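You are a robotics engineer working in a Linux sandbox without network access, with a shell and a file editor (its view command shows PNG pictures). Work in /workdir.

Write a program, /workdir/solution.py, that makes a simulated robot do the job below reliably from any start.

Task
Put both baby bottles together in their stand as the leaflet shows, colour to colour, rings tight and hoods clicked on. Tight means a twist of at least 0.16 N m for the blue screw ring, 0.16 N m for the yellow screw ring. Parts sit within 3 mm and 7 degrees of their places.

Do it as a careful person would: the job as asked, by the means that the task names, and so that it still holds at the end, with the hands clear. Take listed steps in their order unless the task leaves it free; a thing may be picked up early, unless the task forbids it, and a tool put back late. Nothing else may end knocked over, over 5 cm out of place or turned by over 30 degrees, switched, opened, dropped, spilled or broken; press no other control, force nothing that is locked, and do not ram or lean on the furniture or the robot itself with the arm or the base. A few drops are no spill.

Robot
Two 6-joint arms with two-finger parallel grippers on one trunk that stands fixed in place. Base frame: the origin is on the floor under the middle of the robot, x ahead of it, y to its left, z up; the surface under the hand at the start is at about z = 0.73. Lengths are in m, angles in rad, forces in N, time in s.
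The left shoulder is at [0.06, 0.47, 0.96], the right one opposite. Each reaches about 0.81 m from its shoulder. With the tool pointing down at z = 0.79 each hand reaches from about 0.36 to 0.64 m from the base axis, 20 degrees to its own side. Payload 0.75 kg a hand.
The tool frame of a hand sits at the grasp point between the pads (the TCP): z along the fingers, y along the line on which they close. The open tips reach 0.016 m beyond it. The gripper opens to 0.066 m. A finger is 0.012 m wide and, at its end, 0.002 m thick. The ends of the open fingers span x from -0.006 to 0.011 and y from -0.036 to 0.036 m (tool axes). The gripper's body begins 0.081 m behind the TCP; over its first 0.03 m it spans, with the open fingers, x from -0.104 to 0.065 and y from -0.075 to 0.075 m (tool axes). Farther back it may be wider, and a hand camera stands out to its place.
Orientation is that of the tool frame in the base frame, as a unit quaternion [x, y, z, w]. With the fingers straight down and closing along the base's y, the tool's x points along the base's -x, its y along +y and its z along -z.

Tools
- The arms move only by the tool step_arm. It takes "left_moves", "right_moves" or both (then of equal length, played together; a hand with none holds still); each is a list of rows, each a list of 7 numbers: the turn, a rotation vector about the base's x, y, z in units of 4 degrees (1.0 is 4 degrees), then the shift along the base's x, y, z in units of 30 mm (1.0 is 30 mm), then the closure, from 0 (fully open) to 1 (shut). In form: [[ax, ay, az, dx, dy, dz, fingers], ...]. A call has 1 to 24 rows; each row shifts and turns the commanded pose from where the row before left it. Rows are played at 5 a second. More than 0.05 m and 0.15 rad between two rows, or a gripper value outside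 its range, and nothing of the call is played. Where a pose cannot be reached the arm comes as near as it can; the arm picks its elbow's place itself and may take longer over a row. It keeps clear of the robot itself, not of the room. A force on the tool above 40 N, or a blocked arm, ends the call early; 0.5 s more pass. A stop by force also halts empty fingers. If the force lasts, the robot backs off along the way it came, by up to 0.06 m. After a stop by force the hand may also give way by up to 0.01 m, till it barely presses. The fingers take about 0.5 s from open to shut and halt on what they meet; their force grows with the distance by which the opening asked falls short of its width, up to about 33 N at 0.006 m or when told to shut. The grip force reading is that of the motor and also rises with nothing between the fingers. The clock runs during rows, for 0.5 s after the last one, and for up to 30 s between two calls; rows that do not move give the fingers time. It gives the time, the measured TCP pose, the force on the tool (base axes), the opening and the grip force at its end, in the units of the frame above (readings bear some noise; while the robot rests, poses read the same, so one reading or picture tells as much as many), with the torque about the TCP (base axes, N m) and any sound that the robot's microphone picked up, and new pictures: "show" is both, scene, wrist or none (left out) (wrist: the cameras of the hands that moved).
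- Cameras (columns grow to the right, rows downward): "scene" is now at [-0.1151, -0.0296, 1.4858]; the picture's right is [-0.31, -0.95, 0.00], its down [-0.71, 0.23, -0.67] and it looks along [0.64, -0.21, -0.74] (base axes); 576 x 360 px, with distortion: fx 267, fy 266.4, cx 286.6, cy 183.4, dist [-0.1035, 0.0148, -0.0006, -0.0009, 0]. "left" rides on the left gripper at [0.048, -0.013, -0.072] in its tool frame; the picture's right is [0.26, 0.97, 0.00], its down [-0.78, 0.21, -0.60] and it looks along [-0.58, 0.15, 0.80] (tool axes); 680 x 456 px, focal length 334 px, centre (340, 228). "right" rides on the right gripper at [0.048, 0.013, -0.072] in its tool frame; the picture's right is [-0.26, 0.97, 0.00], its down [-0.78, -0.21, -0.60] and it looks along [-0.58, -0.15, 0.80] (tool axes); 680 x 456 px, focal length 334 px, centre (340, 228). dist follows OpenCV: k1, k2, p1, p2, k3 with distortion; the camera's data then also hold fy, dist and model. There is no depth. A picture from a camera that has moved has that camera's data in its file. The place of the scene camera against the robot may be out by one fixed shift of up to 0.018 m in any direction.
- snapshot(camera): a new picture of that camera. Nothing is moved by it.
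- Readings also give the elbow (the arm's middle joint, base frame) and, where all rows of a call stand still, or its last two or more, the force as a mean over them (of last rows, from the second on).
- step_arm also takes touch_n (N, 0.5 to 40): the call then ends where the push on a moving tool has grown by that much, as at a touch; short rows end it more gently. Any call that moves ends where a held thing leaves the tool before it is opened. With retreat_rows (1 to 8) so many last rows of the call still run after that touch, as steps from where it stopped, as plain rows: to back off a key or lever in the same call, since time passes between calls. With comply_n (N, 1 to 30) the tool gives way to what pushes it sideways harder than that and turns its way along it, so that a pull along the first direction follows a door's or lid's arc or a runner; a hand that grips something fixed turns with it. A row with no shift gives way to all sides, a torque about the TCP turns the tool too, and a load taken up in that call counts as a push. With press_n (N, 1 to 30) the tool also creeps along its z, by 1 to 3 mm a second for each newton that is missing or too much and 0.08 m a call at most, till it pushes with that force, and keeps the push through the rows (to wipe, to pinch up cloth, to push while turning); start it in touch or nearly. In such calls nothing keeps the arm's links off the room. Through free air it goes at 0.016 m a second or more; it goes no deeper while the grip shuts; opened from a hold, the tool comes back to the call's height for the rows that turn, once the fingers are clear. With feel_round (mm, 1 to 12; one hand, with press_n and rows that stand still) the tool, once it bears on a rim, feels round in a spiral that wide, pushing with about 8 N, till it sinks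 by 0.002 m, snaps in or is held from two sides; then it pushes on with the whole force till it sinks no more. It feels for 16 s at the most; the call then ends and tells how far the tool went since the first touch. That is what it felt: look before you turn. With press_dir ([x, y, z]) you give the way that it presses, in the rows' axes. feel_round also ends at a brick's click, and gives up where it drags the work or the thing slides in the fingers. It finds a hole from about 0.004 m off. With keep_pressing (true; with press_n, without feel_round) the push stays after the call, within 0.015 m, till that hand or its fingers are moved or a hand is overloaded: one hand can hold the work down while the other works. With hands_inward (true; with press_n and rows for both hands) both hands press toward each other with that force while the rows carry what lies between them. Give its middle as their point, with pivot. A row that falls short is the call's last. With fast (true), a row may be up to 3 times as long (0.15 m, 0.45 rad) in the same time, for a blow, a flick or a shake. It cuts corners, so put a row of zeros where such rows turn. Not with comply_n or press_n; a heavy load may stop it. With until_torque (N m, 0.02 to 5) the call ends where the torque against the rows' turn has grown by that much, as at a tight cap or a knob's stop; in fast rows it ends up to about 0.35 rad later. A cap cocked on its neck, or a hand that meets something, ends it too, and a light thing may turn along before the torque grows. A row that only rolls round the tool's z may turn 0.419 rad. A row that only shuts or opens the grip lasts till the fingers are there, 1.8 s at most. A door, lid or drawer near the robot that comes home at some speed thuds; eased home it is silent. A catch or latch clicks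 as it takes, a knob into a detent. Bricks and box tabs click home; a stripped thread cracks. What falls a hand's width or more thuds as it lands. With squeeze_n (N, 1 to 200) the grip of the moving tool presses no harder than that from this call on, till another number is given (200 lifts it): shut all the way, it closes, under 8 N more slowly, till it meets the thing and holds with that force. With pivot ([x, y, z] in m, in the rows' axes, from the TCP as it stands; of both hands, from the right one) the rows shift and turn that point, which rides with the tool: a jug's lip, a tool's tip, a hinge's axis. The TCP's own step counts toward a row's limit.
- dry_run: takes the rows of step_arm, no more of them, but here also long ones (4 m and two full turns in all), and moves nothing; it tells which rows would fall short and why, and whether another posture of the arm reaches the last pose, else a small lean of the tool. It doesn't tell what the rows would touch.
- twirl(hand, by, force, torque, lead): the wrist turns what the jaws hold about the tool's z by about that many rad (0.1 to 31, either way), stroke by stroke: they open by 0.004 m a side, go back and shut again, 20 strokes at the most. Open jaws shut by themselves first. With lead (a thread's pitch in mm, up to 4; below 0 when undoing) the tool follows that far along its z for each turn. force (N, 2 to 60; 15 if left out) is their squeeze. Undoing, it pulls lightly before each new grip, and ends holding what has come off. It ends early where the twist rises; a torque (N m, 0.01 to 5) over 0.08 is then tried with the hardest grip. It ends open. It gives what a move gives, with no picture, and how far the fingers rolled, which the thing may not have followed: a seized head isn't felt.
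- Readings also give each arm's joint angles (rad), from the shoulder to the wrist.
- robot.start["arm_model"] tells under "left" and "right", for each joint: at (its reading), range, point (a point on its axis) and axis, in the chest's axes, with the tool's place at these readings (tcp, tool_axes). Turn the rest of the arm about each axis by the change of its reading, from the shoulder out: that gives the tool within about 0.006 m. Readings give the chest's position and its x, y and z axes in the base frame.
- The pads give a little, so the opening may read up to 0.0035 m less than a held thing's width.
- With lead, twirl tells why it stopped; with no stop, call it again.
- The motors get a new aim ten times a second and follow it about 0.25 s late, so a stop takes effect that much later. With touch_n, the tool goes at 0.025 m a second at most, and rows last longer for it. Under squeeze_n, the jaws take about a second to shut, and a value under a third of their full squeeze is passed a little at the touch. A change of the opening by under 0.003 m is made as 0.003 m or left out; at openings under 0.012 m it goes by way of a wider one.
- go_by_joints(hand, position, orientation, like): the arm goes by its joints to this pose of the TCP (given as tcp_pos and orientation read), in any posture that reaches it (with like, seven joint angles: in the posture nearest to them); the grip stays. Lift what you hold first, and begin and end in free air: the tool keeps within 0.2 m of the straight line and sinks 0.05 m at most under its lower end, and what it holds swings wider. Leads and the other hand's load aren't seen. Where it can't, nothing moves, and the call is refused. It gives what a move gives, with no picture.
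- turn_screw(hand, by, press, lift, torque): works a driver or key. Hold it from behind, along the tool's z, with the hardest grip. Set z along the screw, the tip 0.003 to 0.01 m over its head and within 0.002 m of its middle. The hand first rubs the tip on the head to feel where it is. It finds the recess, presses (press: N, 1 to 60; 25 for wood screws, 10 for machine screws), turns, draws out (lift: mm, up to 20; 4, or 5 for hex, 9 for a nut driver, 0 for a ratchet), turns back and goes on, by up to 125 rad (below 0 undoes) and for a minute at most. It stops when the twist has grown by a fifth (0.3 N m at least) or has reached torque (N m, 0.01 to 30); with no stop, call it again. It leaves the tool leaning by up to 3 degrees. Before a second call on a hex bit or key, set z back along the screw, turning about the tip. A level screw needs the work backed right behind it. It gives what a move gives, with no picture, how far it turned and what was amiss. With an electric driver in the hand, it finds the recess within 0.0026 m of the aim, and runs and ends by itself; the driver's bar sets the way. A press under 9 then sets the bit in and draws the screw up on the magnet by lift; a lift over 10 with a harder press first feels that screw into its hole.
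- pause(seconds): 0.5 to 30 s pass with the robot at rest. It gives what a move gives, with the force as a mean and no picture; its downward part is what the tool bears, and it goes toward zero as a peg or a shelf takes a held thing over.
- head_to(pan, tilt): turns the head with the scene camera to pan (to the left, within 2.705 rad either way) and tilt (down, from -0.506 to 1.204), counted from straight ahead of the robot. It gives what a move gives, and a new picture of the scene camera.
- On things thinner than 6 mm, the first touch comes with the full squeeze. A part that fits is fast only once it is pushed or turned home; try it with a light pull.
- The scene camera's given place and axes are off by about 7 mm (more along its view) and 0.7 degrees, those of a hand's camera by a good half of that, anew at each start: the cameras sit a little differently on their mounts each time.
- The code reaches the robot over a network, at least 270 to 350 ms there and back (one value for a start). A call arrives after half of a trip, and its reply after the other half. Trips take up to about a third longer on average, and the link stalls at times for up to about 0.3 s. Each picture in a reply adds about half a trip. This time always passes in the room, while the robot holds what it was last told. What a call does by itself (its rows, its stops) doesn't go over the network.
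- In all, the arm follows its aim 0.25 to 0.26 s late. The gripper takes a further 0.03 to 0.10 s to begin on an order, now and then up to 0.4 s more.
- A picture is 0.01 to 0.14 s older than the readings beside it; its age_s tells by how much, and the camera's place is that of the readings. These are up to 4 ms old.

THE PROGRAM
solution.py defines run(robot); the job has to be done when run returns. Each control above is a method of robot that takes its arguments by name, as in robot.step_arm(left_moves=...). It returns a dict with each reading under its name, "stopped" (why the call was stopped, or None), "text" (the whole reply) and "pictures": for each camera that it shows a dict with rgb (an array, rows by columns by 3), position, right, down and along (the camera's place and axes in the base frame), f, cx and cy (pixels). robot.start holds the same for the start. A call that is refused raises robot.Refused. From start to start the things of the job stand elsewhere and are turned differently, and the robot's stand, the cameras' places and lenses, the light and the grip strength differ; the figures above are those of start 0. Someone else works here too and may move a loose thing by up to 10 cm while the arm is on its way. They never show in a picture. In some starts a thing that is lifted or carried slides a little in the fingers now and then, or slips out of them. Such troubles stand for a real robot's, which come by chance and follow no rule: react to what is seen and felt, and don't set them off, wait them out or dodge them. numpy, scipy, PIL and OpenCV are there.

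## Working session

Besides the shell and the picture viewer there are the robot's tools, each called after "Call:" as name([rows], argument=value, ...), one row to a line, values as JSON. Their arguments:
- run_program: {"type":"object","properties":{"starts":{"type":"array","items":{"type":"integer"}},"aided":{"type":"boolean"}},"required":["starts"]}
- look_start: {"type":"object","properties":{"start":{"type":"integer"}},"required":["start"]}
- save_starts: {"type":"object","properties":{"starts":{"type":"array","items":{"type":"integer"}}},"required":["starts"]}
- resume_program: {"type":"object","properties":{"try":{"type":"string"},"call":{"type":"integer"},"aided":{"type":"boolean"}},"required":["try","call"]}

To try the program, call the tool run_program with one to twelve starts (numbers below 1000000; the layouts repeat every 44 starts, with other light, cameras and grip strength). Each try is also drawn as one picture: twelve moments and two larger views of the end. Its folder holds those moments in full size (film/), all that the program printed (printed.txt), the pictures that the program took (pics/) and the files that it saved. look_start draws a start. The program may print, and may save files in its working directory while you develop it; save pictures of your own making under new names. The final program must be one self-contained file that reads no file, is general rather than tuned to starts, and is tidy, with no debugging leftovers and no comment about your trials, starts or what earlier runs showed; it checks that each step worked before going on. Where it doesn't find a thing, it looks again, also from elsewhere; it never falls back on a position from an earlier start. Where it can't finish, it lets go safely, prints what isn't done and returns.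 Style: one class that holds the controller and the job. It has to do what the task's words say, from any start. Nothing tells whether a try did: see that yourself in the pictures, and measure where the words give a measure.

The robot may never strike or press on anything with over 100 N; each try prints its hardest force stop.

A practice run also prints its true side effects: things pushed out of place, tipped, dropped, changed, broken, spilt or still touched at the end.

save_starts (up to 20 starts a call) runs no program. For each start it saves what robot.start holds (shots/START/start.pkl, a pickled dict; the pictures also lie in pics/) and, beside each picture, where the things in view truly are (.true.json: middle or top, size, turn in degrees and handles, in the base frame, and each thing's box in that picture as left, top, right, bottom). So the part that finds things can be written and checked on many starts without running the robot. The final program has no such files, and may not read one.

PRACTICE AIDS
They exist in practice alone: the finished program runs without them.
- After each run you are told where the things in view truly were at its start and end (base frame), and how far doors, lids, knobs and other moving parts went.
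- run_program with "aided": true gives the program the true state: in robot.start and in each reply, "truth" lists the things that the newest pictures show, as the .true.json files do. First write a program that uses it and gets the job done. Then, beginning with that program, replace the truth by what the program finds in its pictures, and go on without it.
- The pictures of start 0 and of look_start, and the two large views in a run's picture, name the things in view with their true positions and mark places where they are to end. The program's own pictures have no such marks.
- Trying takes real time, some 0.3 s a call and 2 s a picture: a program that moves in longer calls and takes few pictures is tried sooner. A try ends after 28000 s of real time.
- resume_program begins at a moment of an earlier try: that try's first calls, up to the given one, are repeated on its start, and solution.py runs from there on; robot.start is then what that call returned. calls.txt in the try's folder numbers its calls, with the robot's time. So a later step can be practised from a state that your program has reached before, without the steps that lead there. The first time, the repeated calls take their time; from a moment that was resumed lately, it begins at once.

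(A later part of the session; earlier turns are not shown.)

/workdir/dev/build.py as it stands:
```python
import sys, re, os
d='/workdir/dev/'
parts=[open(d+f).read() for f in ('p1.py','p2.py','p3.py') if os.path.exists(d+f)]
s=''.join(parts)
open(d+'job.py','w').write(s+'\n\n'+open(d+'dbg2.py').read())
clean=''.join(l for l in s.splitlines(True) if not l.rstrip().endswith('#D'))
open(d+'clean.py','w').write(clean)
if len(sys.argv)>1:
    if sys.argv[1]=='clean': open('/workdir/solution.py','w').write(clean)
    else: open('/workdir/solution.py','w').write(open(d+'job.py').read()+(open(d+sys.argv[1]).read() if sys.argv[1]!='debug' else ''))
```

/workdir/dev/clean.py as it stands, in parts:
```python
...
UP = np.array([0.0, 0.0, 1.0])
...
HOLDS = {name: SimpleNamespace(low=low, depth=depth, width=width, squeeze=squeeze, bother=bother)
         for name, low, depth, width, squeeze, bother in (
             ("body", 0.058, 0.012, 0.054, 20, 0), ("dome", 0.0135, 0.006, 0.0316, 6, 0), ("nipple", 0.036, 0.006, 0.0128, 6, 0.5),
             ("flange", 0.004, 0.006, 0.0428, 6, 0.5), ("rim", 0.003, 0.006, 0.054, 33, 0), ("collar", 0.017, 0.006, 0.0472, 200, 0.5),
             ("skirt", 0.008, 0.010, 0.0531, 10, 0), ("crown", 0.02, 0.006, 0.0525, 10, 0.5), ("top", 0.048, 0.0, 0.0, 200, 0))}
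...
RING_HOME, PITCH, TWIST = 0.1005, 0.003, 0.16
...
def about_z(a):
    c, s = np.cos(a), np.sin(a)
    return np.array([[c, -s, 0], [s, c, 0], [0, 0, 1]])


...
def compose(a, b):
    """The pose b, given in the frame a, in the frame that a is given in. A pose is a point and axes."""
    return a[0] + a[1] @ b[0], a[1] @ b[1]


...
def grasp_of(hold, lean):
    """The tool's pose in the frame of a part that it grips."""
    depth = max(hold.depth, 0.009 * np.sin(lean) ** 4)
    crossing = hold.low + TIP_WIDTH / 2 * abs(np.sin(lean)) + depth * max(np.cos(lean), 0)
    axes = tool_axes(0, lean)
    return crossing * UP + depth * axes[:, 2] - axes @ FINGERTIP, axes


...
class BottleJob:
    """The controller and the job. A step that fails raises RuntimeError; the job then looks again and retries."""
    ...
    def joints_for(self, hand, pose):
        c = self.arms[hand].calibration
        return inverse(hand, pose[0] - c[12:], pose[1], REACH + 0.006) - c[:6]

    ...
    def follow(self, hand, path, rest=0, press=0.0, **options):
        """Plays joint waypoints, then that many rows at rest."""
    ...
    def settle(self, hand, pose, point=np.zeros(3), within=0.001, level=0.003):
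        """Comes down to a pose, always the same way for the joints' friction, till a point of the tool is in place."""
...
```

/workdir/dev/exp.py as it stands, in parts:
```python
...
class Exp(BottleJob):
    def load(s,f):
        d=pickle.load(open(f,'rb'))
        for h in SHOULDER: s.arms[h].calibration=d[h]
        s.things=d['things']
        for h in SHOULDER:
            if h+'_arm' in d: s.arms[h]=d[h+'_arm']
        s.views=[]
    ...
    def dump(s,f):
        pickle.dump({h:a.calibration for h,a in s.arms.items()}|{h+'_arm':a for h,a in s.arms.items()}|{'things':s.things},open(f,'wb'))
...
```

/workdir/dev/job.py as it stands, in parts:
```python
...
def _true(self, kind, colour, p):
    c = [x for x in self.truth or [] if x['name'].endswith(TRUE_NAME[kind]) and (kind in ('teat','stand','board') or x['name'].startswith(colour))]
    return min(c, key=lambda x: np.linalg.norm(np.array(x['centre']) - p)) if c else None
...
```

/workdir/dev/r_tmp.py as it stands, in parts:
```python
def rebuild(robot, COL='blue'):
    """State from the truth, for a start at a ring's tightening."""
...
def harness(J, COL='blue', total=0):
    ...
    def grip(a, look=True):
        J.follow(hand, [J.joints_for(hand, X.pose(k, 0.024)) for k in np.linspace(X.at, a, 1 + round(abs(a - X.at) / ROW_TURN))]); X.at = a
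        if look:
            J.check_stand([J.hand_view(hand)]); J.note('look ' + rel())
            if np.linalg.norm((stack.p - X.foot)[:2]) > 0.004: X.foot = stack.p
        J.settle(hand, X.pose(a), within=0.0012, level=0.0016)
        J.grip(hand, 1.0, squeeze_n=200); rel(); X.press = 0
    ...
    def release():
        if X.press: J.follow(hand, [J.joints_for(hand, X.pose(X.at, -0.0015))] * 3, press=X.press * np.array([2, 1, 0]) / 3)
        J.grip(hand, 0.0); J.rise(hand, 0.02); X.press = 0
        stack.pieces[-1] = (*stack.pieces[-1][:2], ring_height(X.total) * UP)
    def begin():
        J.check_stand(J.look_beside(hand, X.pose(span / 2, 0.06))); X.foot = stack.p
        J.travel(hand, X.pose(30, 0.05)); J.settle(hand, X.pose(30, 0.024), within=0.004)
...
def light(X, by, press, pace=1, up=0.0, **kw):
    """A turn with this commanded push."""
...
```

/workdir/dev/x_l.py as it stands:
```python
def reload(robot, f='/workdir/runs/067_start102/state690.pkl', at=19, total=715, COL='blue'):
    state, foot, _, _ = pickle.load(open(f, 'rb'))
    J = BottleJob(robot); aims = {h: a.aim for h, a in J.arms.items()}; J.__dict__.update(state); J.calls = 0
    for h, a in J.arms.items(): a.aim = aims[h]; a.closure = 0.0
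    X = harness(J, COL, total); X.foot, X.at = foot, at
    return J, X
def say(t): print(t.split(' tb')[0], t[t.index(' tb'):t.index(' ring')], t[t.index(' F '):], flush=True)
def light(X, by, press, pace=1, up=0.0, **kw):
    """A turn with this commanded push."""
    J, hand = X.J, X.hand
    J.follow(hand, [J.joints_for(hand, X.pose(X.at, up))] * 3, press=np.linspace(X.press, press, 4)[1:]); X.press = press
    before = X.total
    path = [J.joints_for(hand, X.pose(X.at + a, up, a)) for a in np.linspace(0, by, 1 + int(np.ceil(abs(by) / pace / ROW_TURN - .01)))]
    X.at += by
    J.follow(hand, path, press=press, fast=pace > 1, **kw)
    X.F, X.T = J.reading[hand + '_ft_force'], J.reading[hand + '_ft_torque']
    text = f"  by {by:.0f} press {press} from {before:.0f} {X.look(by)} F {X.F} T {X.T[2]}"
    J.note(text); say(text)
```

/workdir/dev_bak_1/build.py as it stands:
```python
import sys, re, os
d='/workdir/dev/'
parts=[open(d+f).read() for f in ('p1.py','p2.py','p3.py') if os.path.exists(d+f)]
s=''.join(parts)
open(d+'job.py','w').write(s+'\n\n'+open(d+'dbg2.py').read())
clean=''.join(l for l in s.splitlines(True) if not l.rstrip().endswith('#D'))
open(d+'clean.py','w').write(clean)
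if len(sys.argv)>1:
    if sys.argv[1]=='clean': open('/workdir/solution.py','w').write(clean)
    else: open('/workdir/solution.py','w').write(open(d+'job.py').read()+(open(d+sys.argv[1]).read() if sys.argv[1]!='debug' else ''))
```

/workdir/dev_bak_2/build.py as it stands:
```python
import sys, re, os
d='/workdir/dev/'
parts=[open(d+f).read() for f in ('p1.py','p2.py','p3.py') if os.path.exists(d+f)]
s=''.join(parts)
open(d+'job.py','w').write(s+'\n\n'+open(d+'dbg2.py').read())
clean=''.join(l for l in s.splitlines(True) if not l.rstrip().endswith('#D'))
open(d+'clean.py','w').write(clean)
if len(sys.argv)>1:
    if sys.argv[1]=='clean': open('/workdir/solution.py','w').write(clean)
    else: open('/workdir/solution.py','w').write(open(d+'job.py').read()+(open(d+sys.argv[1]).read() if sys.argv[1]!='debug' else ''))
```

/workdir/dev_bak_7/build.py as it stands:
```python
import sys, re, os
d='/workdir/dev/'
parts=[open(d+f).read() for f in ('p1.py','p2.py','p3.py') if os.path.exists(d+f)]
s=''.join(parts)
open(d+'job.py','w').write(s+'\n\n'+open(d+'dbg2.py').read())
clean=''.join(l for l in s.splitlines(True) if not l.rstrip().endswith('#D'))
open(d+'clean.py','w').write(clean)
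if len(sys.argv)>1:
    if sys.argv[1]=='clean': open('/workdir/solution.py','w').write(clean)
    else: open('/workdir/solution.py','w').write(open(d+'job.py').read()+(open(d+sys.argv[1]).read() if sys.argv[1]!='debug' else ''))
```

Call:
resume_program(try="067_start102", call=360, aided=true)

```text
start 102: the program ran to its end; ended at 1061 s after 64 calls; force stops 0; side effects: none; picture: runs/069_start102/film.png
truly, at the start (base frame, m): blue baby bottle middle [0.477, 0.161, 0.796], turned 175.0 degrees; bottle teat middle [0.562, 0.082, 0.764], turned -117.0 degrees; yellow baby bottle middle [0.555, -0.167, 0.796], turned -117.0 degrees; bottle teat middle [0.539, -0.072, 0.764], turned 110.0 degrees; blue screw ring middle [0.32, -0.263, 0.75], turned -150.0 degrees; blue bottle hood middle [0.385, 0.225, 0.764], turned -180.0 degrees; yellow screw ring middle [0.301, 0.132, 0.75], turned 91.0 degrees; yellow bottle hood middle [0.324, -0.074, 0.764], turned 53.0 degrees; green draining board middle [0.42, -0.015, 0.735], turned -90.0 degrees; bottle stand middle [0.45, -0.015, 0.759], turned -90.0 degrees
truly, at the end (base frame, m): blue baby bottle middle [0.45, 0.04, 0.804], turned -131.0 degrees; bottle teat middle [0.449, 0.04, 0.878], turned -36.0 degrees; yellow baby bottle middle [0.449, -0.069, 0.804], turned -101.0 degrees; bottle teat middle [0.45, -0.069, 0.878], turned -39.0 degrees; blue screw ring middle [0.45, 0.04, 0.859], turned 48.0 degrees; blue bottle hood middle [0.385, 0.225, 0.764], turned -180.0 degrees; yellow screw ring middle [0.301, 0.132, 0.75], turned 91.0 degrees; yellow bottle hood middle [0.324, -0.074, 0.764], turned 53.0 degrees; bottle stand middle [0.45, -0.014, 0.759], turned -90.0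 degrees; green draining board middle [0.42, -0.015, 0.735], turned -90.0 degrees; bottle leaflet middle [0.729, -0.068, 0.863], turned -88.0 degrees
ttle [0.45, 0.041]
calls 37
2.0 total 716 spin 0 tb 95 t000 [1.2, 1.2, 4.0] [-0.07, 0.13, 0.05] [-1.1, 1.5, 0.8] [-0.03, 0.0, -0.12]
4.0 total 718 spin 0 tb 95 t000 [0.0, 0.1, 3.4] [0.0, -0.02, 0.08] [-1.2, 0.6, 0.0] [0.04, 0.04, -0.12]
6.0 total 720 spin 0 tb 95 t000 [-4.9, -5.3, 2.2] [0.15, 0.0, 0.1] [-1.7, 0.6, 0.5] [0.06, -0.04, -0.1]
8.0 total 722 spin 0 tb 95 t000 [-3.4, -2.1, 2.8] [0.09, 0.12, 0.07] [-1.2, 1.6, 0.4] [-0.01, -0.04, -0.07]
10.0 total 724 spin 0 tb 95 t000 [-2.5, -4.7, 0.9] [0.01, -0.2, 0.09] [-1.9, -0.5, 1.2] [0.18, -0.02, -0.08]
12.0 total 726 spin 0 tb 95 t000 [-5.4, -6.8, 3.1] [-0.04, -0.06, 0.12] [-0.4, 0.4, 0.3] [0.03, 0.07, -0.09]
14.0 total 728 spin 0 tb 95 t000 [-5.3, -6.8, 2.8] [0.11, 0.01, 0.08] [-0.8, 1.0, -0.3] [-0.03, -0.01, -0.03]
16.0 total 730 spin 0 tb 95 t000 [-4.0, -7.9, 3.0] [0.14, 0.14, 0.07] [-1.1, 0.3, 0.6] [0.0, -0.07, -0.02]
18.0 total 732 spin 0 tb 95 t000 [-4.7, -7.9, 4.3] [0.15, 0.06, 0.08] [-0.6, 0.8, 0.0] [-0.11, 0.01, -0.06]
20.0 total 734 spin 0 tb 95 t000 [-5.0, -8.5, 2.6] [0.15, 0.15, 0.09] [0.3, 0.5, 0.8] [-0.1, -0.04, -0.04]
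22.0 total 736 spin 0 tb 95 t000 [-4.1, -6.4, 3.0] [-0.01, -0.12, 0.14] [-0.8, -0.4, 1.0] [0.19, -0.03, -0.06]
24.0 total 738 spin 0 tb 95 t000 [-5.8, -8.2, 3.4] [0.18, 0.08, 0.1] [-1.7, 0.9, 0.7] [-0.14, 0.05, -0.01]
26.0 total 740 spin 0 tb 95 t000 [-4.8, -8.1, 3.8] [0.12, 0.14, 0.12] [-0.4, 0.7, 0.3] [-0.1, -0.01, -0.01]
28.0 total 742 spin 0 tb 95 t000 [-4.4, -6.6, 3.4] [-0.03, -0.04, 0.09] [0.3, -0.3, 0.6] [0.06, 0.02, -0.06]
30.0 total 744 spin 0 tb 95 t000 [-4.7, -7.2, 3.6] [0.01, -0.04, 0.13] [-0.7, 0.1, 1.0] [0.03, 0.02, -0.03]
32.0 total 746 spin 0 tb 95 t000 [-5.4, -7.8, 3.6] [-0.03, -0.02, 0.11] [-0.8, 0.1, 1.3] [0.13, 0.0, -0.05]
34.0 total 747 spin 0 tb 95 t000 [-5.1, -7.1, 3.2] [-0.04, 0.04, 0.1] [0.1, 0.6, 0.6] [0.1, 0.03, -0.03]
36.0 total 750 spin 0 tb 95 t000 [-5.5, -7.4, 3.0] [-0.03, -0.02, 0.1] [0.1, 0.9, 0.1] [0.01, -0.01, -0.07]
38.0 total 752 spin 0 tb 95 t000 [-6.0, -8.5, 3.5] [0.12, 0.02, 0.13] [-0.2, 0.3, 1.0] [-0.11, -0.02, 0.0]
40.0 total 754 spin 0 tb 95 t000 [-5.4, -8.5, 1.6] [0.3, 0.05, 0.11] [0.4, 1.6, 0.9] [-0.15, -0.06, 0.01]
42.0 total 755 spin 0 tb 95 t000 [-5.4, -8.1, 2.6] [0.05, -0.03, 0.12] [-0.5, 0.4, 1.0] [0.15, -0.04, -0.03]
44.0 total 758 spin 0 tb 95 t000 [-5.8, -7.2, 2.9] [0.05, -0.01, 0.14] [0.3, -0.3, -0.2] [0.08, -0.01, -0.06]
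46.0 total 760 spin 0 tb 95 t000 [-5.7, -8.8, 2.6] [0.04, 0.02, 0.11] [0.7, 1.1, 0.8] [0.04, 0.0, -0.04]
```

```bash
cd /workdir; head -12 runs/069_start102/printed.txt | cut -c1-250; cat > dev/x_t.py <<'E'
def two(robot):
    state, heading, span, total = pickle.load(open('/workdir/runs/069_start102/two.pkl', 'rb'))
    J = BottleJob(robot); J.__dict__.update(state); J.calls = 0
    stack = J.stacks['blue']; grasp = grasp_of(HOLDS['collar'], 0.6)
    X = SimpleNamespace(J=J, at=0, total=total, rel=None, yaw=None, press=0, span=span)
    X.rp = lambda a, above=0.0: compose((stack.p + (RING_HOME + 0.0005 + above) * UP, about_z(heading - np.radians(a))), grasp)
    def look(expect=0):
        J.truth = J.reading['truth']; a, b = _true(J, 'ring', 'blue', 0), _true(J, 'bottle', 'blue', 0); t = _true(J, 'teat', '', np.array(a['centre']))
        r = (a['yaw'] - b['yaw']) % 360
        if X.rel is not None: X.total += (X.rel - r - expect / 2 + 180) % 360 - 180 + expect / 2
        X.rel = r
        return f"total {X.total:.0f} b {b['yaw']:.0f} tb {(t['yaw'] - b['yaw']) % 360:.0f} t{b['tilt']}{a['tilt']}{t['tilt']} z {a['foot_top_z']} {a['centre'][2]} teat {t['foot_top_z']}"
    def move(by, press=None, n=None):
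        press = X.press if press is None else press
        if press != X.press: J.follow('right', [J.joints_for('right', X.rp(X.at))] * 3, press=np.linspace(X.press, press, 4)[1:]); X.press = press
        n = n or 1 + int(abs(by) / 7.7)
        J.follow('right', [J.joints_for('right', X.rp(X.at + by * (k + 1) / n)) for k in range(n)], press=press); X.at += by
        print(f"by {by} p {press}", look(by), J.reading['right_ft_force'], J.reading['right_ft_torque'][2], J.reading['left_ft_torque'][2], flush=True)
    def regrip(a):
        if X.press: move(0, 0)
        J.grip('right', 0.0)
        J.follow('right', [J.joints_for('right', X.rp(k, 0.024)) for k in np.linspace(X.at, a, 2 + int(abs(a - X.at) / 7.7))]); X.at = a
        J.settle('right', X.rp(a), within=0.0012, level=0.0016)
        J.grip('right', 1.0, squeeze_n=200); print('regrip', look())
    X.look, X.move, X.regrip = look, move, regrip
    look()
    return J, X
E
cat > dev/r_l3.py <<'E'
def run(robot):
    J, X = two(robot)
    for press in (20, 0, 10, 26):
        for by in (3, 3, 3, 3, -3, -3, -3, -3): X.move(by, press)
    for k in range(3):
        for by in (7, 7): X.move(by, 0)
        for by in (7, 7): X.move(by, 22)
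        for by in (7, 7): X.move(by, 0)
        X.regrip(0)
    for by in (5,) * 6: X.move(by, 0)
E
cat dev/x_t.py dev/r_l3.py > dev/r_tmp.py; python3 dev/build.py r_tmp.py
```

```text
stroke left 0.2 138.6
stack [0.45204145 0.04866343 0.74870857]
found True [ 0.0039538   0.00058482 -0.00110302]
miss [ 0.00417401 -0.0030541   0.00239669]
miss [-0.00047446 -0.00059827  0.00224007]
width 0.0528 total 715 spin 0 tb 95 t000 ring [0.45, 0.042, 0.86] teat [0.45, 0.042, 0.878] bottle [0.45, 0.042]
[0.    0.    0.    0.    0.    0.    0.    0.    0.    0.    0.    0.    0.    0.047 0.045 0.043 0.041 0.039 0.033 0.025 0.    0.    0.    0.    0.    0.    0.   ]
stack [0.451768   0.04807124 0.74878106]
width 0.0465 total 715 spin 0 tb 95 t000 ring [0.45, 0.041, 0.86] teat [0.449, 0.04, 0.878] bottle [0.45, 0.041]
calls 37
2.0 total 716 spin 0 tb 95 t000 [1.2, 1.2, 4.0] [-0.07, 0.13, 0.05] [-1.1, 1.5, 0.8] [-0.03, 0.0, -0.12]
4.0 total 718 spin 0 tb 95 t000 [0.0, 0.1, 3.4] [0.0, -0.02, 0.08] [-1.2, 0.6, 0.0] [0.04, 0.04, -0.12]
```

Call:
resume_program(try="069_start102", call=397, aided=true)

```text
start 102: the program crashed; ended at 1133 s after 78 calls; force stops 0; side effects: blue bottle is still touched; blue teat is still touched; picture: runs/070_start102/film.png
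truly, at the start (base frame, m): blue baby bottle middle [0.477, 0.161, 0.796], turned 175.0 degrees; bottle teat middle [0.562, 0.082, 0.764], turned -117.0 degrees; yellow baby bottle middle [0.555, -0.167, 0.796], turned -117.0 degrees; bottle teat middle [0.539, -0.072, 0.764], turned 110.0 degrees; blue screw ring middle [0.32, -0.263, 0.75], turned -150.0 degrees; blue bottle hood middle [0.385, 0.225, 0.764], turned -180.0 degrees; yellow screw ring middle [0.301, 0.132, 0.75], turned 91.0 degrees; yellow bottle hood middle [0.324, -0.074, 0.764], turned 53.0 degrees; green draining board middle [0.42, -0.015, 0.735], turned -90.0 degrees; bottle stand middle [0.45, -0.015, 0.759], turned -90.0 degrees
truly, at the end (base frame, m): blue baby bottle middle [0.442, 0.033, 0.805], turned -143.0 degrees; bottle teat middle [0.439, 0.031, 0.879], turned -49.0 degrees; yellow baby bottle middle [0.445, -0.075, 0.804], turned -100.0 degrees; bottle teat middle [0.445, -0.075, 0.878], turned -38.0 degrees; blue screw ring middle [0.44, 0.031, 0.86], turned -14.0 degrees; blue bottle hood middle [0.385, 0.225, 0.764], turned -180.0 degrees; yellow screw ring middle [0.301, 0.132, 0.75], turned 91.0 degrees; yellow bottle hood middle [0.324, -0.074, 0.764], turned 53.0 degrees; bottle stand middle [0.444, -0.02, 0.759], turned -89.0 degrees; green draining board middle [0.42, -0.015, 0.735], turned -90.0 degrees; bottle leaflet middle [0.729, -0.068, 0.863], turned -88.0 degrees
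 0.06
by 7 p 22 total 783 b -130 tb 95 t111 z [0.848, 0.87] 0.859 teat [0.853, 0.903] [-1.8, -6.3, 24.6] 0.17 -0.01
by 7 p 0 total 784 b -134 tb 95 t000 z [0.849, 0.87] 0.859 teat [0.854, 0.903] [-4.7, -9.1, 1.5] 0.75 -0.55
by 7 p 0 total 784 b -141 tb 95 t000 z [0.848, 0.87] 0.859 teat [0.854, 0.903] [-3.8, -9.5, 2.3] 0.57 -0.51
regrip total 785 b -140 tb 94 t000 z [0.848, 0.87] 0.859 teat [0.854, 0.903]
by 7 p 0 total 789 b -141 tb 95 t000 z [0.848, 0.87] 0.859 teat [0.854, 0.903] [-2.8, -4.0, 2.5] 0.66 -0.52
by 7 p 0 total 794 b -141 tb 94 t111 z [0.848, 0.87] 0.859 teat [0.854, 0.903] [-3.2, -7.2, 2.1] 0.84 -0.58
by 7 p 22 total 803 b -141 tb 94 t222 z [0.847, 0.871] 0.859 teat [0.853, 0.904] [1.5, -2.2, 23.2] 0.17 -0.05
by 7 p 22 total 811 b -141 tb 94 t222 z [0.847, 0.871] 0.859 teat [0.853, 0.904] [-0.1, -4.8, 24.4] 0.2 -0.11
by 7 p 0 total 810 b -142 tb 95 t000 z [0.848, 0.87] 0.859 teat [0.854, 0.903] [-3.2, -7.0, 2.0] 0.41 -0.32
by 7 p 0 total 810 b -142 tb 94 t111 z [0.848, 0.87] 0.859 teat [0.854, 0.903] [-2.3, -8.5, 1.0] 0.69 -0.48
regrip total 810 b -142 tb 95 t111 z [0.848, 0.87] 0.859 teat [0.854, 0.903]
by 5 p 0 total 810 b -142 tb 94 t111 z [0.848, 0.87] 0.859 teat [0.854, 0.903] [-1.9, -2.6, 1.2] 0.37 -0.36
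by 5 p 0 total 810 b -142 tb 94 t111 z [0.848, 0.87] 0.859 teat [0.854, 0.904] [-3.2, -4.9, 0.8] 0.33 -0.31
by 5 p 0 total 811 b -142 tb 94 t111 z [0.848, 0.871] 0.859 teat [0.854, 0.904] [-2.9, -5.9, 2.1] 0.44 -0.33
by 5 p 0 total 810 b -143 tb 95 t222 z [0.848, 0.872] 0.86 teat [0.854, 0.905] [-0.7, -3.2, 0.9] 0.06 -0.03
Traceback (most recent call last):
  File "solution.py", line 1650, in run
    for by in (5,) * 6: X.move(by, 0)
                        ~~~~~~^^^^^^^
  File "solution.py", line 1630, in move
    J.follow('right', [J.joints_for('right', X.rp(X.at + by * (k + 1) / n)) for k in range(n)], press=press); X.at += by
    ~~~~~~~~^^^^^^^^^^^^^^^^^^^^^^^^^^^^^^^^^^^^^^^^^^^^^^^^^^^^^^^^^^^^^^^^^^^^^^^^^^^^^^^^^^^^^^^^^^^^^^^^
  File "solution.py", line 623, in follow
    raise RuntimeError(f"the {hand} arm stopped short: {self.reading['stopped'] or 'out of reach'}")
RuntimeError: the right arm stopped short: stopped in row 1 (right hand): the held thing left the tool; the commanded pose is now the measured one
```

```bash
cd /workdir; cat runs/070_start102/printed.txt | cut -c1-200
```

```text
by 3 p 20 total 715 b -131 tb 95 t111 z [0.848, 0.871] 0.86 teat [0.854, 0.903] [3.2, 4.5, 23.0] 0.29 -0.15
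by 3 p 20 total 718 b -131 tb 95 t111 z [0.848, 0.871] 0.86 teat [0.854, 0.904] [0.8, 1.1, 21.3] 0.09 -0.04
by 3 p 20 total 721 b -131 tb 95 t111 z [0.848, 0.871] 0.86 teat [0.854, 0.904] [-1.3, -2.2, 22.1] 0.12 0.0
by 3 p 20 total 724 b -131 tb 95 t111 z [0.848, 0.871] 0.86 teat [0.854, 0.904] [-2.0, -3.7, 21.9] 0.13 0.06
by -3 p 20 total 722 b -131 tb 95 t111 z [0.848, 0.871] 0.86 teat [0.854, 0.903] [0.9, 1.3, 24.5] -0.15 0.08
by -3 p 20 total 719 b -131 tb 95 t111 z [0.848, 0.87] 0.859 teat [0.854, 0.903] [4.4, 6.9, 26.6] -0.17 0.13
by -3 p 20 total 715 b -131 tb 95 t000 z [0.848, 0.87] 0.859 teat [0.854, 0.903] [5.6, 7.9, 26.7] -0.15 0.06
by -3 p 20 total 713 b -131 tb 95 t000 z [0.849, 0.87] 0.859 teat [0.854, 0.903] [4.1, 6.6, 27.1] -0.17 0.08
by 3 p 0 total 716 b -130 tb 95 t000 z [0.849, 0.87] 0.86 teat [0.854, 0.903] [-1.5, -0.8, 2.4] 0.06 -0.09
by 3 p 0 total 719 b -130 tb 95 t000 z [0.849, 0.87] 0.86 teat [0.854, 0.903] [-2.7, -4.2, 0.7] 0.08 -0.07
by 3 p 0 total 722 b -130 tb 94 t000 z [0.849, 0.87] 0.859 teat [0.854, 0.903] [-5.3, -6.1, 0.9] 0.1 -0.06
by 3 p 0 total 725 b -130 tb 94 t000 z [0.849, 0.87] 0.859 teat [0.854, 0.903] [-5.2, -7.6, 1.8] 0.08 -0.08
by -3 p 0 total 722 b -130 tb 95 t000 z [0.849, 0.87] 0.859 teat [0.854, 0.903] [-0.5, 1.5, 3.2] -0.11 0.02
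by -3 p 0 total 719 b -130 tb 95 t000 z [0.849, 0.87] 0.859 teat [0.854, 0.903] [1.4, 2.4, 6.4] -0.09 0.09
by -3 p 0 total 716 b -130 tb 95 t000 z [0.849, 0.87] 0.86 teat [0.854, 0.903] [1.9, 3.9, 4.7] -0.07 0.04
by -3 p 0 total 713 b -130 tb 95 t000 z [0.849, 0.87] 0.86 teat [0.854, 0.903] [3.5, 4.5, 6.4] -0.09 0.06
by 3 p 10 total 716 b -130 tb 95 t000 z [0.849, 0.87] 0.859 teat [0.854, 0.903] [-0.4, 1.0, 11.3] 0.07 -0.12
by 3 p 10 total 719 b -130 tb 95 t111 z [0.849, 0.87] 0.859 teat [0.854, 0.903] [3.4, 3.2, 13.8] 0.08 -0.04
by 3 p 10 total 722 b -130 tb 95 t111 z [0.849, 0.87] 0.859 teat [0.854, 0.903] [-1.0, -2.4, 12.7] 0.05 -0.01
by 3 p 10 total 725 b -130 tb 95 t111 z [0.849, 0.87] 0.859 teat [0.854, 0.903] [-1.6, -1.8, 12.1] 0.11 0.0
by -3 p 10 total 722 b -130 tb 95 t111 z [0.849, 0.87] 0.859 teat [0.854, 0.903] [1.8, 3.6, 14.6] -0.11 0.1
by -3 p 10 total 719 b -130 tb 95 t000 z [0.849, 0.87] 0.859 teat [0.854, 0.903] [2.6, 3.9, 14.7] -0.1 0.07
by -3 p 10 total 716 b -130 tb 95 t000 z [0.849, 0.87] 0.859 teat [0.854, 0.903] [2.8, 4.4, 15.0] -0.12 0.06
by -3 p 10 total 713 b -130 tb 95 t000 z [0.849, 0.87] 0.859 teat [0.854, 0.903] [2.9, 4.3, 14.2] -0.1 0.08
by 3 p 26 total 716 b -130 tb 95 t111 z [0.848, 0.871] 0.86 teat [0.853, 0.904] [4.5, 5.7, 31.2] 0.06 0.04
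by 3 p 26 total 719 b -130 tb 95 t111 z [0.848, 0.871] 0.86 teat [0.854, 0.904] [2.4, 2.9, 32.0] 0.07 0.04
by 3 p 26 total 722 b -130 tb 95 t121 z [0.848, 0.871] 0.86 teat [0.854, 0.904] [-1.8, -3.1, 28.3] 0.16 0.08
by 3 p 26 total 725 b -130 tb 94 t222 z [0.848, 0.871] 0.86 teat [0.853, 0.904] [-1.4, -4.3, 27.1] 0.16 0.06
by -3 p 26 total 722 b -131 tb 95 t222 z [0.848, 0.871] 0.86 teat [0.853, 0.904] [-1.0, -2.2, 29.3] -0.11 0.14
by -3 p 26 total 719 b -130 tb 95 t111 z [0.848, 0.871] 0.86 teat [0.854, 0.904] [5.9, 8.8, 32.6] -0.16 0.15
by -3 p 26 total 716 b -130 tb 95 t111 z [0.848, 0.871] 0.859 teat [0.853, 0.903] [4.2, 6.9, 33.9] -0.2 0.07
by -3 p 26 total 713 b -130 tb 95 t111 z [0.848, 0.87] 0.859 teat [0.853, 0.903] [7.5, 9.5, 32.0] -0.08 -0.15
by 7 p 0 total 719 b -130 tb 95 t000 z [0.849, 0.87] 0.86 teat [0.854, 0.903] [-6.5, -6.9, 2.4] 0.08 -0.11
by 7 p 0 total 726 b -130 tb 95 t000 z [0.849, 0.87] 0.859 teat [0.854, 0.903] [-5.5, -7.7, 1.1] 0.06 -0.13
by 7 p 22 total 734 b -130 tb 95 t111 z [0.848, 0.871] 0.859 teat [0.853, 0.904] [-2.0, -4.9, 24.6] 0.13 0.1
by 7 p 22 total 741 b -130 tb 95 t111 z [0.848, 0.871] 0.859 teat [0.853, 0.904] [-2.1, -4.7, 24.5] 0.16 0.1
by 7 p 0 total 747 b -130 tb 95 t000 z [0.849, 0.87] 0.859 teat [0.854, 0.903] [-4.6, -8.5, 2.3] 0.1 -0.06
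by 7 p 0 total 754 b -130 tb 95 t000 z [0.849, 0.87] 0.859 teat [0.854, 0.903] [-5.3, -9.2, 1.5] 0.07 -0.04
regrip total 754 b -130 tb 95 t000 z [0.849, 0.87] 0.859 teat [0.854, 0.903]
by 7 p 0 total 761 b -130 tb 95 t000 z [0.849, 0.87] 0.859 teat [0.854, 0.903] [-3.9, -4.2, 1.8] 0.11 -0.09
by 7 p 0 total 768 b -130 tb 95 t000 z [0.848, 0.87] 0.859 teat [0.854, 0.903] [-4.6, -4.8, 2.1] 0.17 -0.03
by 7 p 22 total 776 b -130 tb 95 t111 z [0.848, 0.87] 0.859 teat [0.853, 0.903] [-0.8, -4.8, 24.5] 0.13 0.06
by 7 p 22 total 783 b -130 tb 95 t111 z [0.848, 0.87] 0.859 teat [0.853, 0.903] [-1.8, -6.3, 24.6] 0.17 -0.01
by 7 p 0 total 784 b -134 tb 95 t000 z [0.849, 0.87] 0.859 teat [0.854, 0.903] [-4.7, -9.1, 1.5] 0.75 -0.55
by 7 p 0 total 784 b -141 tb 95 t000 z [0.848, 0.87] 0.859 teat [0.854, 0.903] [-3.8, -9.5, 2.3] 0.57 -0.51
regrip total 785 b -140 tb 94 t000 z [0.848, 0.87] 0.859 teat [0.854, 0.903]
by 7 p 0 total 789 b -141 tb 95 t000 z [0.848, 0.87] 0.859 teat [0.854, 0.903] [-2.8, -4.0, 2.5] 0.66 -0.52
by 7 p 0 total 794 b -141 tb 94 t111 z [0.848, 0.87] 0.859 teat [0.854, 0.903] [-3.2, -7.2, 2.1] 0.84 -0.58
by 7 p 22 total 803 b -141 tb 94 t222 z [0.847, 0.871] 0.859 teat [0.853, 0.904] [1.5, -2.2, 23.2] 0.17 -0.05
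by 7 p 22 total 811 b -141 tb 94 t222 z [0.847, 0.871] 0.859 teat [0.853, 0.904] [-0.1, -4.8, 24.4] 0.2 -0.11
by 7 p 0 total 810 b -142 tb 95 t000 z [0.848, 0.87] 0.859 teat [0.854, 0.903] [-3.2, -7.0, 2.0] 0.41 -0.32
by 7 p 0 total 810 b -142 tb 94 t111 z [0.848, 0.87] 0.859 teat [0.854, 0.903] [-2.3, -8.5, 1.0] 0.69 -0.48
regrip total 810 b -142 tb 95 t111 z [0.848, 0.87] 0.859 teat [0.854, 0.903]
by 5 p 0 total 810 b -142 tb 94 t111 z [0.848, 0.87] 0.859 teat [0.854, 0.903] [-1.9, -2.6, 1.2] 0.37 -0.36
by 5 p 0 total 810 b -142 tb 94 t111 z [0.848, 0.87] 0.859 teat [0.854, 0.904] [-3.2, -4.9, 0.8] 0.33 -0.31
by 5 p 0 total 811 b -142 tb 94 t111 z [0.848, 0.871] 0.859 teat [0.854, 0.904] [-2.9, -5.9, 2.1] 0.44 -0.33
by 5 p 0 total 810 b -143 tb 95 t222 z [0.848, 0.872] 0.86 teat [0.854, 0.905] [-0.7, -3.2, 0.9] 0.06 -0.03
Traceback (most recent call last):
  File "solution.py", line 1650, in run
    for by in (5,) * 6: X.move(by, 0)
                        ~~~~~~^^^^^^^
  File "solution.py", line 1630, in move
    J.follow('right', [J.joints_for('right', X.rp(X.at + by * (k + 1) / n)) for k in range(n)], press=press); X.at += by
    ~~~~~~~~^^^^^^^^^^^^^^^^^^^^^^^^^^^^^^^^^^^^^^^^^^^^^^^^^^^^^^^^^^^^^^^^^^^^^^^^^^^^^^^^^^^^^^^^^^^^^^^^
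  File "solution.py", line 623, in follow
    raise RuntimeError(f"the {hand} arm stopped short: {self.reading['stopped'] or 'out of reach'}")
RuntimeError: the right arm stopped short: stopped in row 1 (right hand): the held thing left the tool; the commanded pose is now the measured one
```

```bash
cd /workdir; cat > dev/r_l4.py <<'E'
def run(robot):
    import time
    t0 = time.time()
    J = rebuild(robot); X = harness(J); X.begin()
    shots = []
    def shot(tag):
        rgb = np.asarray(J.reading['pictures'][X.hand]['rgb'])
        shots.append((tag, X.total, X.at, X.press, cv2.imencode('.png', rgb)[1], J.reading[X.hand + '_ft_force'], J.reading[X.hand + '_ft_torque']))
        pickle.dump(shots, open('shots.pkl', 'wb'))
    while X.total < 540:
        X.grip(0, X.total < 10); X.move(min(X.span, 551 - X.total), 23, 1); X.release()
    X.grip(0); light(X, 0.1, 0, show='wrist'); shot('a')
    light(X, 0.1, 16, show='wrist'); shot('a')
    while X.at < X.span - 10:
        light(X, 15.3, 16, show='wrist'); shot('a')
    X.release()
    for n in range(4):
        X.grip(0); light(X, 0.1, 0, show='wrist'); shot(f'b{n}')
        light(X, 0.1, 10, show='wrist'); shot(f'b{n}')
        while X.at < X.span - 6:
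            light(X, 7.6, 10, show='wrist'); shot(f'b{n}')
            if X.spin > 4: break
        light(X, 0.1, 25, show='wrist'); shot(f'b{n}')
        while X.at > 6:
            light(X, -15.2 if X.at > 15 else -7.6, 25, show='wrist'); shot(f'b{n}')
        X.release()
        if X.total > 700: break
E
cat dev/x_g.py dev/x_l.py dev/r_l4.py > dev/r_tmp.py; python3 dev/build.py r_tmp.py
```

```text
(no output)
```

Call:
resume_program(try="065_start102", call=251, aided=true)

```text
start 102: the program ran to its end; ended at 1220 s after 314 calls; force stops 0; side effects: none; picture: runs/071_start102/film.png
truly, at the start (base frame, m): blue baby bottle middle [0.477, 0.161, 0.796], turned 175.0 degrees; bottle teat middle [0.562, 0.082, 0.764], turned -117.0 degrees; yellow baby bottle middle [0.555, -0.167, 0.796], turned -117.0 degrees; bottle teat middle [0.539, -0.072, 0.764], turned 110.0 degrees; blue screw ring middle [0.32, -0.263, 0.75], turned -150.0 degrees; blue bottle hood middle [0.385, 0.225, 0.764], turned -180.0 degrees; yellow screw ring middle [0.301, 0.132, 0.75], turned 91.0 degrees; yellow bottle hood middle [0.324, -0.074, 0.764], turned 53.0 degrees; green draining board middle [0.42, -0.015, 0.735], turned -90.0 degrees; bottle stand middle [0.45, -0.015, 0.759], turned -90.0 degrees
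truly, at the end (base frame, m): blue baby bottle middle [0.449, 0.042, 0.804], turned 133.0 degrees; bottle teat middle [0.449, 0.042, 0.878], turned -132.0 degrees; yellow baby bottle middle [0.448, -0.067, 0.804], turned -101.0 degrees; bottle teat middle [0.449, -0.067, 0.878], turned -38.0 degrees; blue screw ring middle [0.449, 0.042, 0.86], turned 45.0 degrees; blue bottle hood middle [0.385, 0.225, 0.764], turned -180.0 degrees; yellow screw ring middle [0.301, 0.132, 0.75], turned 91.0 degrees; yellow bottle hood middle [0.324, -0.074, 0.764], turned 53.0 degrees; bottle stand middle [0.448, -0.012, 0.759], turned -90.0 degrees; green draining board middle [0.42, -0.015, 0.735], turned -90.0 degrees; bottle leaflet middle [0.729, -0.068, 0.863], turned -88.0 degrees
25.8] T -0.17
  by 0 press 0 from 671 total 671 spin 0  tb 95 t111  F [2.6, -2.7, 5.0] T -0.06
  by 0 press 10 from 671 total 671 spin 0  tb 96 t111  F [-1.0, 2.2, 13.1] T 0.01
  by 8 press 10 from 671 total 678 spin 0  tb 95 t111  F [4.2, -4.5, 15.6] T 0.12
  by 8 press 10 from 678 total 686 spin 0  tb 95 t111  F [3.9, -4.9, 15.2] T 0.1
  by 8 press 10 from 686 total 692 spin 1  tb 96 t010  F [3.9, -4.2, 15.3] T 0.1
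  by 8 press 10 from 692 total 700 spin 0  tb 95 t111  F [4.7, -4.6, 14.5] T 0.11
  by 8 press 10 from 700 total 707 spin 0  tb 95 t010  F [3.2, -4.7, 14.0] T 0.12
  by 8 press 10 from 707 total 715 spin 0  tb 95 t000  F [3.5, -3.9, 15.6] T 0.12
  by 8 press 10 from 715 total 722 spin 1  tb 95 t000  F [4.5, -5.3, 15.2] T 0.06
  by 8 press 10 from 722 total 730 spin 0  tb 95 t000  F [-3.0, 2.7, 12.4] T 0.11
  by 8 press 10 from 730 total 737 spin 0  tb 95 t000  F [1.9, -2.9, 14.2] T 0.11
  by 8 press 10 from 737 total 744 spin 1  tb 96 t000  F [3.2, -2.7, 14.5] T 0.08
  by 8 press 10 from 744 total 752 spin 0  tb 95 t000  F [-1.8, 0.4, 13.9] T 0.1
  by 8 press 10 from 752 total 759 spin 0  tb 95 t000  F [-3.7, 2.0, 14.1] T 0.11
  by 8 press 10 from 759 total 766 spin 1  tb 95 t000  F [-3.6, 3.9, 12.5] T 0.14
  by 8 press 10 from 766 total 772 spin 1  tb 95 t000  F [-4.8, 3.7, 14.3] T 0.13
  by 8 press 10 from 772 total 779 spin 1  tb 95 t000  F [-4.5, 2.8, 12.6] T 0.14
  by 8 press 10 from 779 total 787 spin 0  tb 95 t000  F [-5.0, 3.5, 13.8] T 0.13
  by 8 press 10 from 787 total 793 spin 1  tb 95 t000  F [-5.9, 4.5, 12.7] T 0.15
  by 8 press 10 from 793 total 799 spin 2  tb 95 t000  F [-5.7, 4.7, 12.4] T 0.15
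  by 0 press 25 from 799 total 799 spin 0  tb 95 t000  F [-8.1, 4.9, 25.3] T 0.09
  by -15 press 25 from 799 total 785 spin 0  tb 95 t000  F [8.1, -8.7, 31.5] T -0.17
  by -15 press 25 from 785 total 771 spin -1  tb 95 t000  F [8.8, -7.8, 31.9] T -0.22
  by -15 press 25 from 771 total 755 spin 0  tb 95 t000  F [6.7, -8.6, 30.8] T -0.2
  by -15 press 25 from 755 total 740 spin 0  tb 96 t000  F [3.3, -2.8, 30.9] T -0.16
  by -15 press 25 from 740 total 725 spin -1  tb 95 t000  F [1.8, -2.0, 30.2] T -0.18
  by -15 press 25 from 725 total 710 spin 0  tb 96 t111  F [-6.3, 6.5, 26.0] T -0.16
  by -15 press 25 from 710 total 696 spin -1  tb 95 t111  F [-6.2, 7.3, 26.5] T -0.18
  by -15 press 25 from 696 total 680 spin 0  tb 95 t010  F [-6.3, 8.2, 26.0] T -0.18
  by -15 press 25 from 680 total 666 spin -1  tb 95 t000  F [-7.1, 8.4, 26.7] T -0.18
```

```bash
cd /workdir; cat runs/071_start102/printed.txt | cut -c1-200
```

```text
stroke left 0.2 138.6
  by 0 press 0 from 552 total 552 spin 0  tb 95 t111  F [-8.1, 8.9, 1.9] T -0.06
  by 0 press 16 from 552 total 552 spin 0  tb 96 t000  F [-1.2, 2.7, 20.6] T -0.07
  by 15 press 16 from 552 total 567 spin 0  tb 95 t000  F [4.2, -4.8, 22.0] T 0.13
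  by 15 press 16 from 567 total 582 spin 0  tb 95 t000  F [4.9, -5.2, 20.5] T 0.1
  by 15 press 16 from 582 total 596 spin 1  tb 96 t000  F [5.6, -4.3, 21.2] T 0.13
  by 15 press 16 from 596 total 612 spin 0  tb 96 t000  F [4.7, -5.6, 21.1] T 0.13
  by 15 press 16 from 612 total 627 spin 0  tb 95 t000  F [3.9, -5.7, 20.1] T 0.07
  by 15 press 16 from 627 total 643 spin 0  tb 95 t111  F [-3.1, 1.5, 18.4] T 0.11
  by 15 press 16 from 643 total 658 spin 0  tb 95 t000  F [-4.6, 1.9, 18.4] T 0.1
  by 15 press 16 from 658 total 673 spin 1  tb 96 t000  F [-5.7, 3.3, 17.7] T 0.12
  by 15 press 16 from 673 total 688 spin 0  tb 95 t000  F [-5.7, 3.8, 19.9] T 0.12
  by 0 press 0 from 688 total 688 spin 0  tb 95 t000  F [-4.3, 5.2, 2.7] T -0.07
  by 0 press 10 from 688 total 689 spin 0  tb 95 t000  F [3.7, -4.6, 16.1] T -0.01
  by 8 press 10 from 689 total 695 spin 1  tb 96 t000  F [5.1, -5.4, 16.5] T 0.13
  by 8 press 10 from 695 total 702 spin 0  tb 96 t000  F [4.7, -3.6, 16.5] T 0.11
  by 8 press 10 from 702 total 710 spin 0  tb 95 t000  F [3.5, -4.4, 16.0] T 0.09
  by 8 press 10 from 710 total 718 spin 0  tb 95 t000  F [4.5, -4.9, 16.4] T 0.11
  by 8 press 10 from 718 total 725 spin 0  tb 95 t000  F [4.9, -3.3, 16.5] T 0.12
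  by 8 press 10 from 725 total 732 spin 1  tb 96 t000  F [5.0, -4.2, 15.7] T 0.12
  by 8 press 10 from 732 total 739 spin 0  tb 96 t000  F [3.5, -3.6, 16.6] T 0.09
  by 8 press 10 from 739 total 747 spin 0  tb 95 t000  F [3.8, -4.5, 15.0] T 0.1
  by 8 press 10 from 747 total 754 spin 0  tb 95 t000  F [2.3, -1.5, 15.8] T 0.1
  by 8 press 10 from 754 total 761 spin 1  tb 96 t000  F [1.2, -0.6, 15.0] T 0.09
  by 8 press 10 from 761 total 768 spin 0  tb 95 t000  F [-1.2, 0.0, 15.7] T 0.12
  by 8 press 10 from 768 total 775 spin 1  tb 96 t000  F [-3.6, 2.3, 14.5] T 0.13
  by 8 press 10 from 775 total 782 spin 0  tb 95 t000  F [-2.6, 2.2, 13.9] T 0.1
  by 8 press 10 from 782 total 790 spin 0  tb 95 t000  F [-3.1, 3.1, 13.6] T 0.14
  by 8 press 10 from 790 total 797 spin 1  tb 95 t000  F [-4.5, 2.7, 14.3] T 0.14
  by 8 press 10 from 797 total 803 spin 1  tb 95 t000  F [-5.0, 4.0, 14.1] T 0.14
  by 8 press 10 from 803 total 809 spin 2  tb 95 t000  F [-4.3, 4.2, 13.8] T 0.18
  by 8 press 10 from 809 total 815 spin 1  tb 95 t000  F [-6.1, 5.1, 14.3] T 0.16
  by 0 press 25 from 815 total 814 spin 1  tb 96 t000  F [2.1, -5.0, 32.2] T -0.01
  by -15 press 25 from 814 total 802 spin -2  tb 95 t000  F [7.2, -8.7, 31.9] T -0.18
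  by -15 press 25 from 802 total 786 spin 0  tb 95 t000  F [8.4, -8.6, 31.9] T -0.18
  by -15 press 25 from 786 total 772 spin -1  tb 95 t000  F [8.0, -7.5, 31.3] T -0.17
  by -15 press 25 from 772 total 757 spin 0  tb 95 t000  F [7.6, -7.0, 30.1] T -0.19
  by -15 press 25 from 757 total 743 spin -1  tb 95 t000  F [6.5, -5.7, 30.7] T -0.17
  by -15 press 25 from 743 total 727 spin 0  tb 95 t111  F [-2.8, 4.6, 24.0] T -0.18
  by -15 press 25 from 727 total 713 spin -1  tb 95 t111  F [-4.2, 5.7, 26.4] T -0.19
  by -15 press 25 from 713 total 697 spin 0  tb 95 t111  F [-4.9, 7.5, 25.2] T -0.14
  by -15 press 25 from 697 total 683 spin -1  tb 95 t000  F [-6.4, 9.3, 25.8] T -0.17
  by 0 press 0 from 683 total 683 spin 0  tb 96 t000  F [1.1, -1.7, 4.1] T -0.03
  by 0 press 10 from 683 total 683 spin 0  tb 96 t000  F [5.8, -5.7, 14.3] T -0.03
  by 8 press 10 from 683 total 690 spin 0  tb 95 t000  F [4.2, -5.6, 15.5] T 0.06
  by 8 press 10 from 690 total 698 spin 0  tb 95 t000  F [5.4, -6.3, 14.9] T 0.15
  by 8 press 10 from 698 total 699 spin 6  tb 95 t000  F [4.4, -5.1, 15.0] T 0.16
  by 0 press 25 from 699 total 699 spin 0  tb 95 t000  F [3.5, -3.9, 27.1] T 0.02
  by -15 press 25 from 699 total 685 spin 0  tb 95 t000  F [-5.2, 7.1, 25.8] T -0.18
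  by -8 press 25 from 685 total 677 spin 0  tb 96 t000  F [-5.7, 8.7, 26.7] T -0.19
  by 0 press 0 from 678 total 678 spin 0  tb 95 t111  F [-6.0, 6.9, 1.6] T -0.07
  by 0 press 10 from 678 total 678 spin 0  tb 95 t000  F [-2.1, 2.9, 15.3] T 0.0
  by 8 press 10 from 678 total 685 spin 0  tb 95 t000  F [4.3, -5.2, 15.6] T 0.13
  by 8 press 10 from 685 total 692 spin 1  tb 96 t000  F [4.9, -5.5, 16.0] T 0.12
  by 8 press 10 from 692 total 699 spin 0  tb 95 t000  F [4.1, -5.0, 15.0] T 0.14
  by 8 press 10 from 699 total 707 spin 0  tb 95 t000  F [5.3, -6.5, 15.1] T 0.11
  by 8 press 10 from 707 total 714 spin 1  tb 96 t000  F [5.1, -5.2, 14.9] T 0.11
  by 8 press 10 from 714 total 721 spin 0  tb 96 t000  F [2.2, -2.4, 14.7] T 0.06
  by 8 press 10 from 721 total 729 spin 0  tb 95 t000  F [5.1, -6.5, 14.1] T 0.1
  by 8 press 10 from 729 total 736 spin 0  tb 95 t000  F [4.8, -4.9, 16.2] T 0.08
  by 8 press 10 from 736 total 743 spin 1  tb 96 t000  F [4.3, -4.2, 15.4] T 0.1
  by 8 press 10 from 743 total 751 spin 0  tb 95 t000  F [0.6, -0.7, 15.0] T 0.19
  by 8 press 10 from 751 total 758 spin 0  tb 95 t000  F [-2.8, 2.7, 13.6] T 0.1
  by 8 press 10 from 758 total 765 spin 1  tb 96 t000  F [-3.4, 1.6, 14.3] T 0.13
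  by 8 press 10 from 765 total 773 spin 0  tb 95 t000  F [-4.0, 2.3, 13.4] T 0.08
  by 8 press 10 from 773 total 779 spin 1  tb 96 t000  F [-4.7, 2.9, 13.5] T 0.13
  by 8 press 10 from 779 total 787 spin 0  tb 95 t000  F [-5.1, 3.4, 13.8] T 0.14
  by 8 press 10 from 787 total 792 spin 2  tb 95 t000  F [-4.0, 3.5, 13.8] T 0.18
  by 8 press 10 from 792 total 799 spin 1  tb 95 t000  F [-5.1, 3.3, 14.1] T 0.16
  by 8 press 10 from 799 total 804 spin 2  tb 95 t000  F [-6.1, 4.8, 14.2] T 0.18
  by 0 press 25 from 804 total 805 spin 0  tb 95 t000  F [-2.8, -0.3, 29.2] T 0.12
  by -15 press 25 from 805 total 791 spin 0  tb 95 t000  F [8.4, -8.9, 32.2] T -0.18
  by -15 press 25 from 791 total 776 spin -1  tb 95 t000  F [8.8, -9.6, 32.0] T -0.23
  by -15 press 25 from 776 total 761 spin 0  tb 95 t000  F [7.1, -8.7, 32.4] T -0.2
  by -15 press 25 from 761 total 745 spin 0  tb 96 t000  F [7.0, -7.0, 30.9] T -0.15
  by -15 press 25 from 745 total 731 spin -1  tb 95 t010  F [0.0, -1.7, 29.4] T -0.14
  by -15 press 25 from 731 total 716 spin 0  tb 95 t111  F [-5.6, 4.9, 24.6] T -0.18
  by -15 press 25 from 716 total 701 spin -1  tb 95 t111  F [-4.7, 6.5, 25.0] T -0.14
  by -15 press 25 from 701 total 686 spin 0  tb 95 t000  F [-6.4, 8.4, 26.9] T -0.17
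  by -15 press 25 from 686 total 672 spin -1  tb 95 t000  F [-7.5, 9.4, 25.8] T -0.17
  by 0 press 0 from 671 total 671 spin 0  tb 95 t111  F [2.6, -2.7, 5.0] T -0.06
  by 0 press 10 from 671 total 671 spin 0  tb 96 t111  F [-1.0, 2.2, 13.1] T 0.01
  by 8 press 10 from 671 total 678 spin 0  tb 95 t111  F [4.2, -4.5, 15.6] T 0.12
  by 8 press 10 from 678 total 686 spin 0  tb 95 t111  F [3.9, -4.9, 15.2] T 0.1
  by 8 press 10 from 686 total 692 spin 1  tb 96 t010  F [3.9, -4.2, 15.3] T 0.1
  by 8 press 10 from 692 total 700 spin 0  tb 95 t111  F [4.7, -4.6, 14.5] T 0.11
  by 8 press 10 from 700 total 707 spin 0  tb 95 t010  F [3.2, -4.7, 14.0] T 0.12
  by 8 press 10 from 707 total 715 spin 0  tb 95 t000  F [3.5, -3.9, 15.6] T 0.12
  by 8 press 10 from 715 total 722 spin 1  tb 95 t000  F [4.5, -5.3, 15.2] T 0.06
  by 8 press 10 from 722 total 730 spin 0  tb 95 t000  F [-3.0, 2.7, 12.4] T 0.11
  by 8 press 10 from 730 total 737 spin 0  tb 95 t000  F [1.9, -2.9, 14.2] T 0.11
  by 8 press 10 from 737 total 744 spin 1  tb 96 t000  F [3.2, -2.7, 14.5] T 0.08
  by 8 press 10 from 744 total 752 spin 0  tb 95 t000  F [-1.8, 0.4, 13.9] T 0.1
  by 8 press 10 from 752 total 759 spin 0  tb 95 t000  F [-3.7, 2.0, 14.1] T 0.11
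  by 8 press 10 from 759 total 766 spin 1  tb 95 t000  F [-3.6, 3.9, 12.5] T 0.14
  by 8 press 10 from 766 total 772 spin 1  tb 95 t000  F [-4.8, 3.7, 14.3] T 0.13
  by 8 press 10 from 772 total 779 spin 1  tb 95 t000  F [-4.5, 2.8, 12.6] T 0.14
  by 8 press 10 from 779 total 787 spin 0  tb 95 t000  F [-5.0, 3.5, 13.8] T 0.13
  by 8 press 10 from 787 total 793 spin 1  tb 95 t000  F [-5.9, 4.5, 12.7] T 0.15
  by 8 press 10 from 793 total 799 spin 2  tb 95 t000  F [-5.7, 4.7, 12.4] T 0.15
  by 0 press 25 from 799 total 799 spin 0  tb 95 t000  F [-8.1, 4.9, 25.3] T 0.09
  by -15 press 25 from 799 total 785 spin 0  tb 95 t000  F [8.1, -8.7, 31.5] T -0.17
  by -15 press 25 from 785 total 771 spin -1  tb 95 t000  F [8.8, -7.8, 31.9] T -0.22
  by -15 press 25 from 771 total 755 spin 0  tb 95 t000  F [6.7, -8.6, 30.8] T -0.2
  by -15 press 25 from 755 total 740 spin 0  tb 96 t000  F [3.3, -2.8, 30.9] T -0.16
  by -15 press 25 from 740 total 725 spin -1  tb 95 t000  F [1.8, -2.0, 30.2] T -0.18
  by -15 press 25 from 725 total 710 spin 0  tb 96 t111  F [-6.3, 6.5, 26.0] T -0.16
  by -15 press 25 from 710 total 696 spin -1  tb 95 t111  F [-6.2, 7.3, 26.5] T -0.18
  by -15 press 25 from 696 total 680 spin 0  tb 95 t010  F [-6.3, 8.2, 26.0] T -0.18
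  by -15 press 25 from 680 total 666 spin -1  tb 95 t000  F [-7.1, 8.4, 26.7] T -0.18
```

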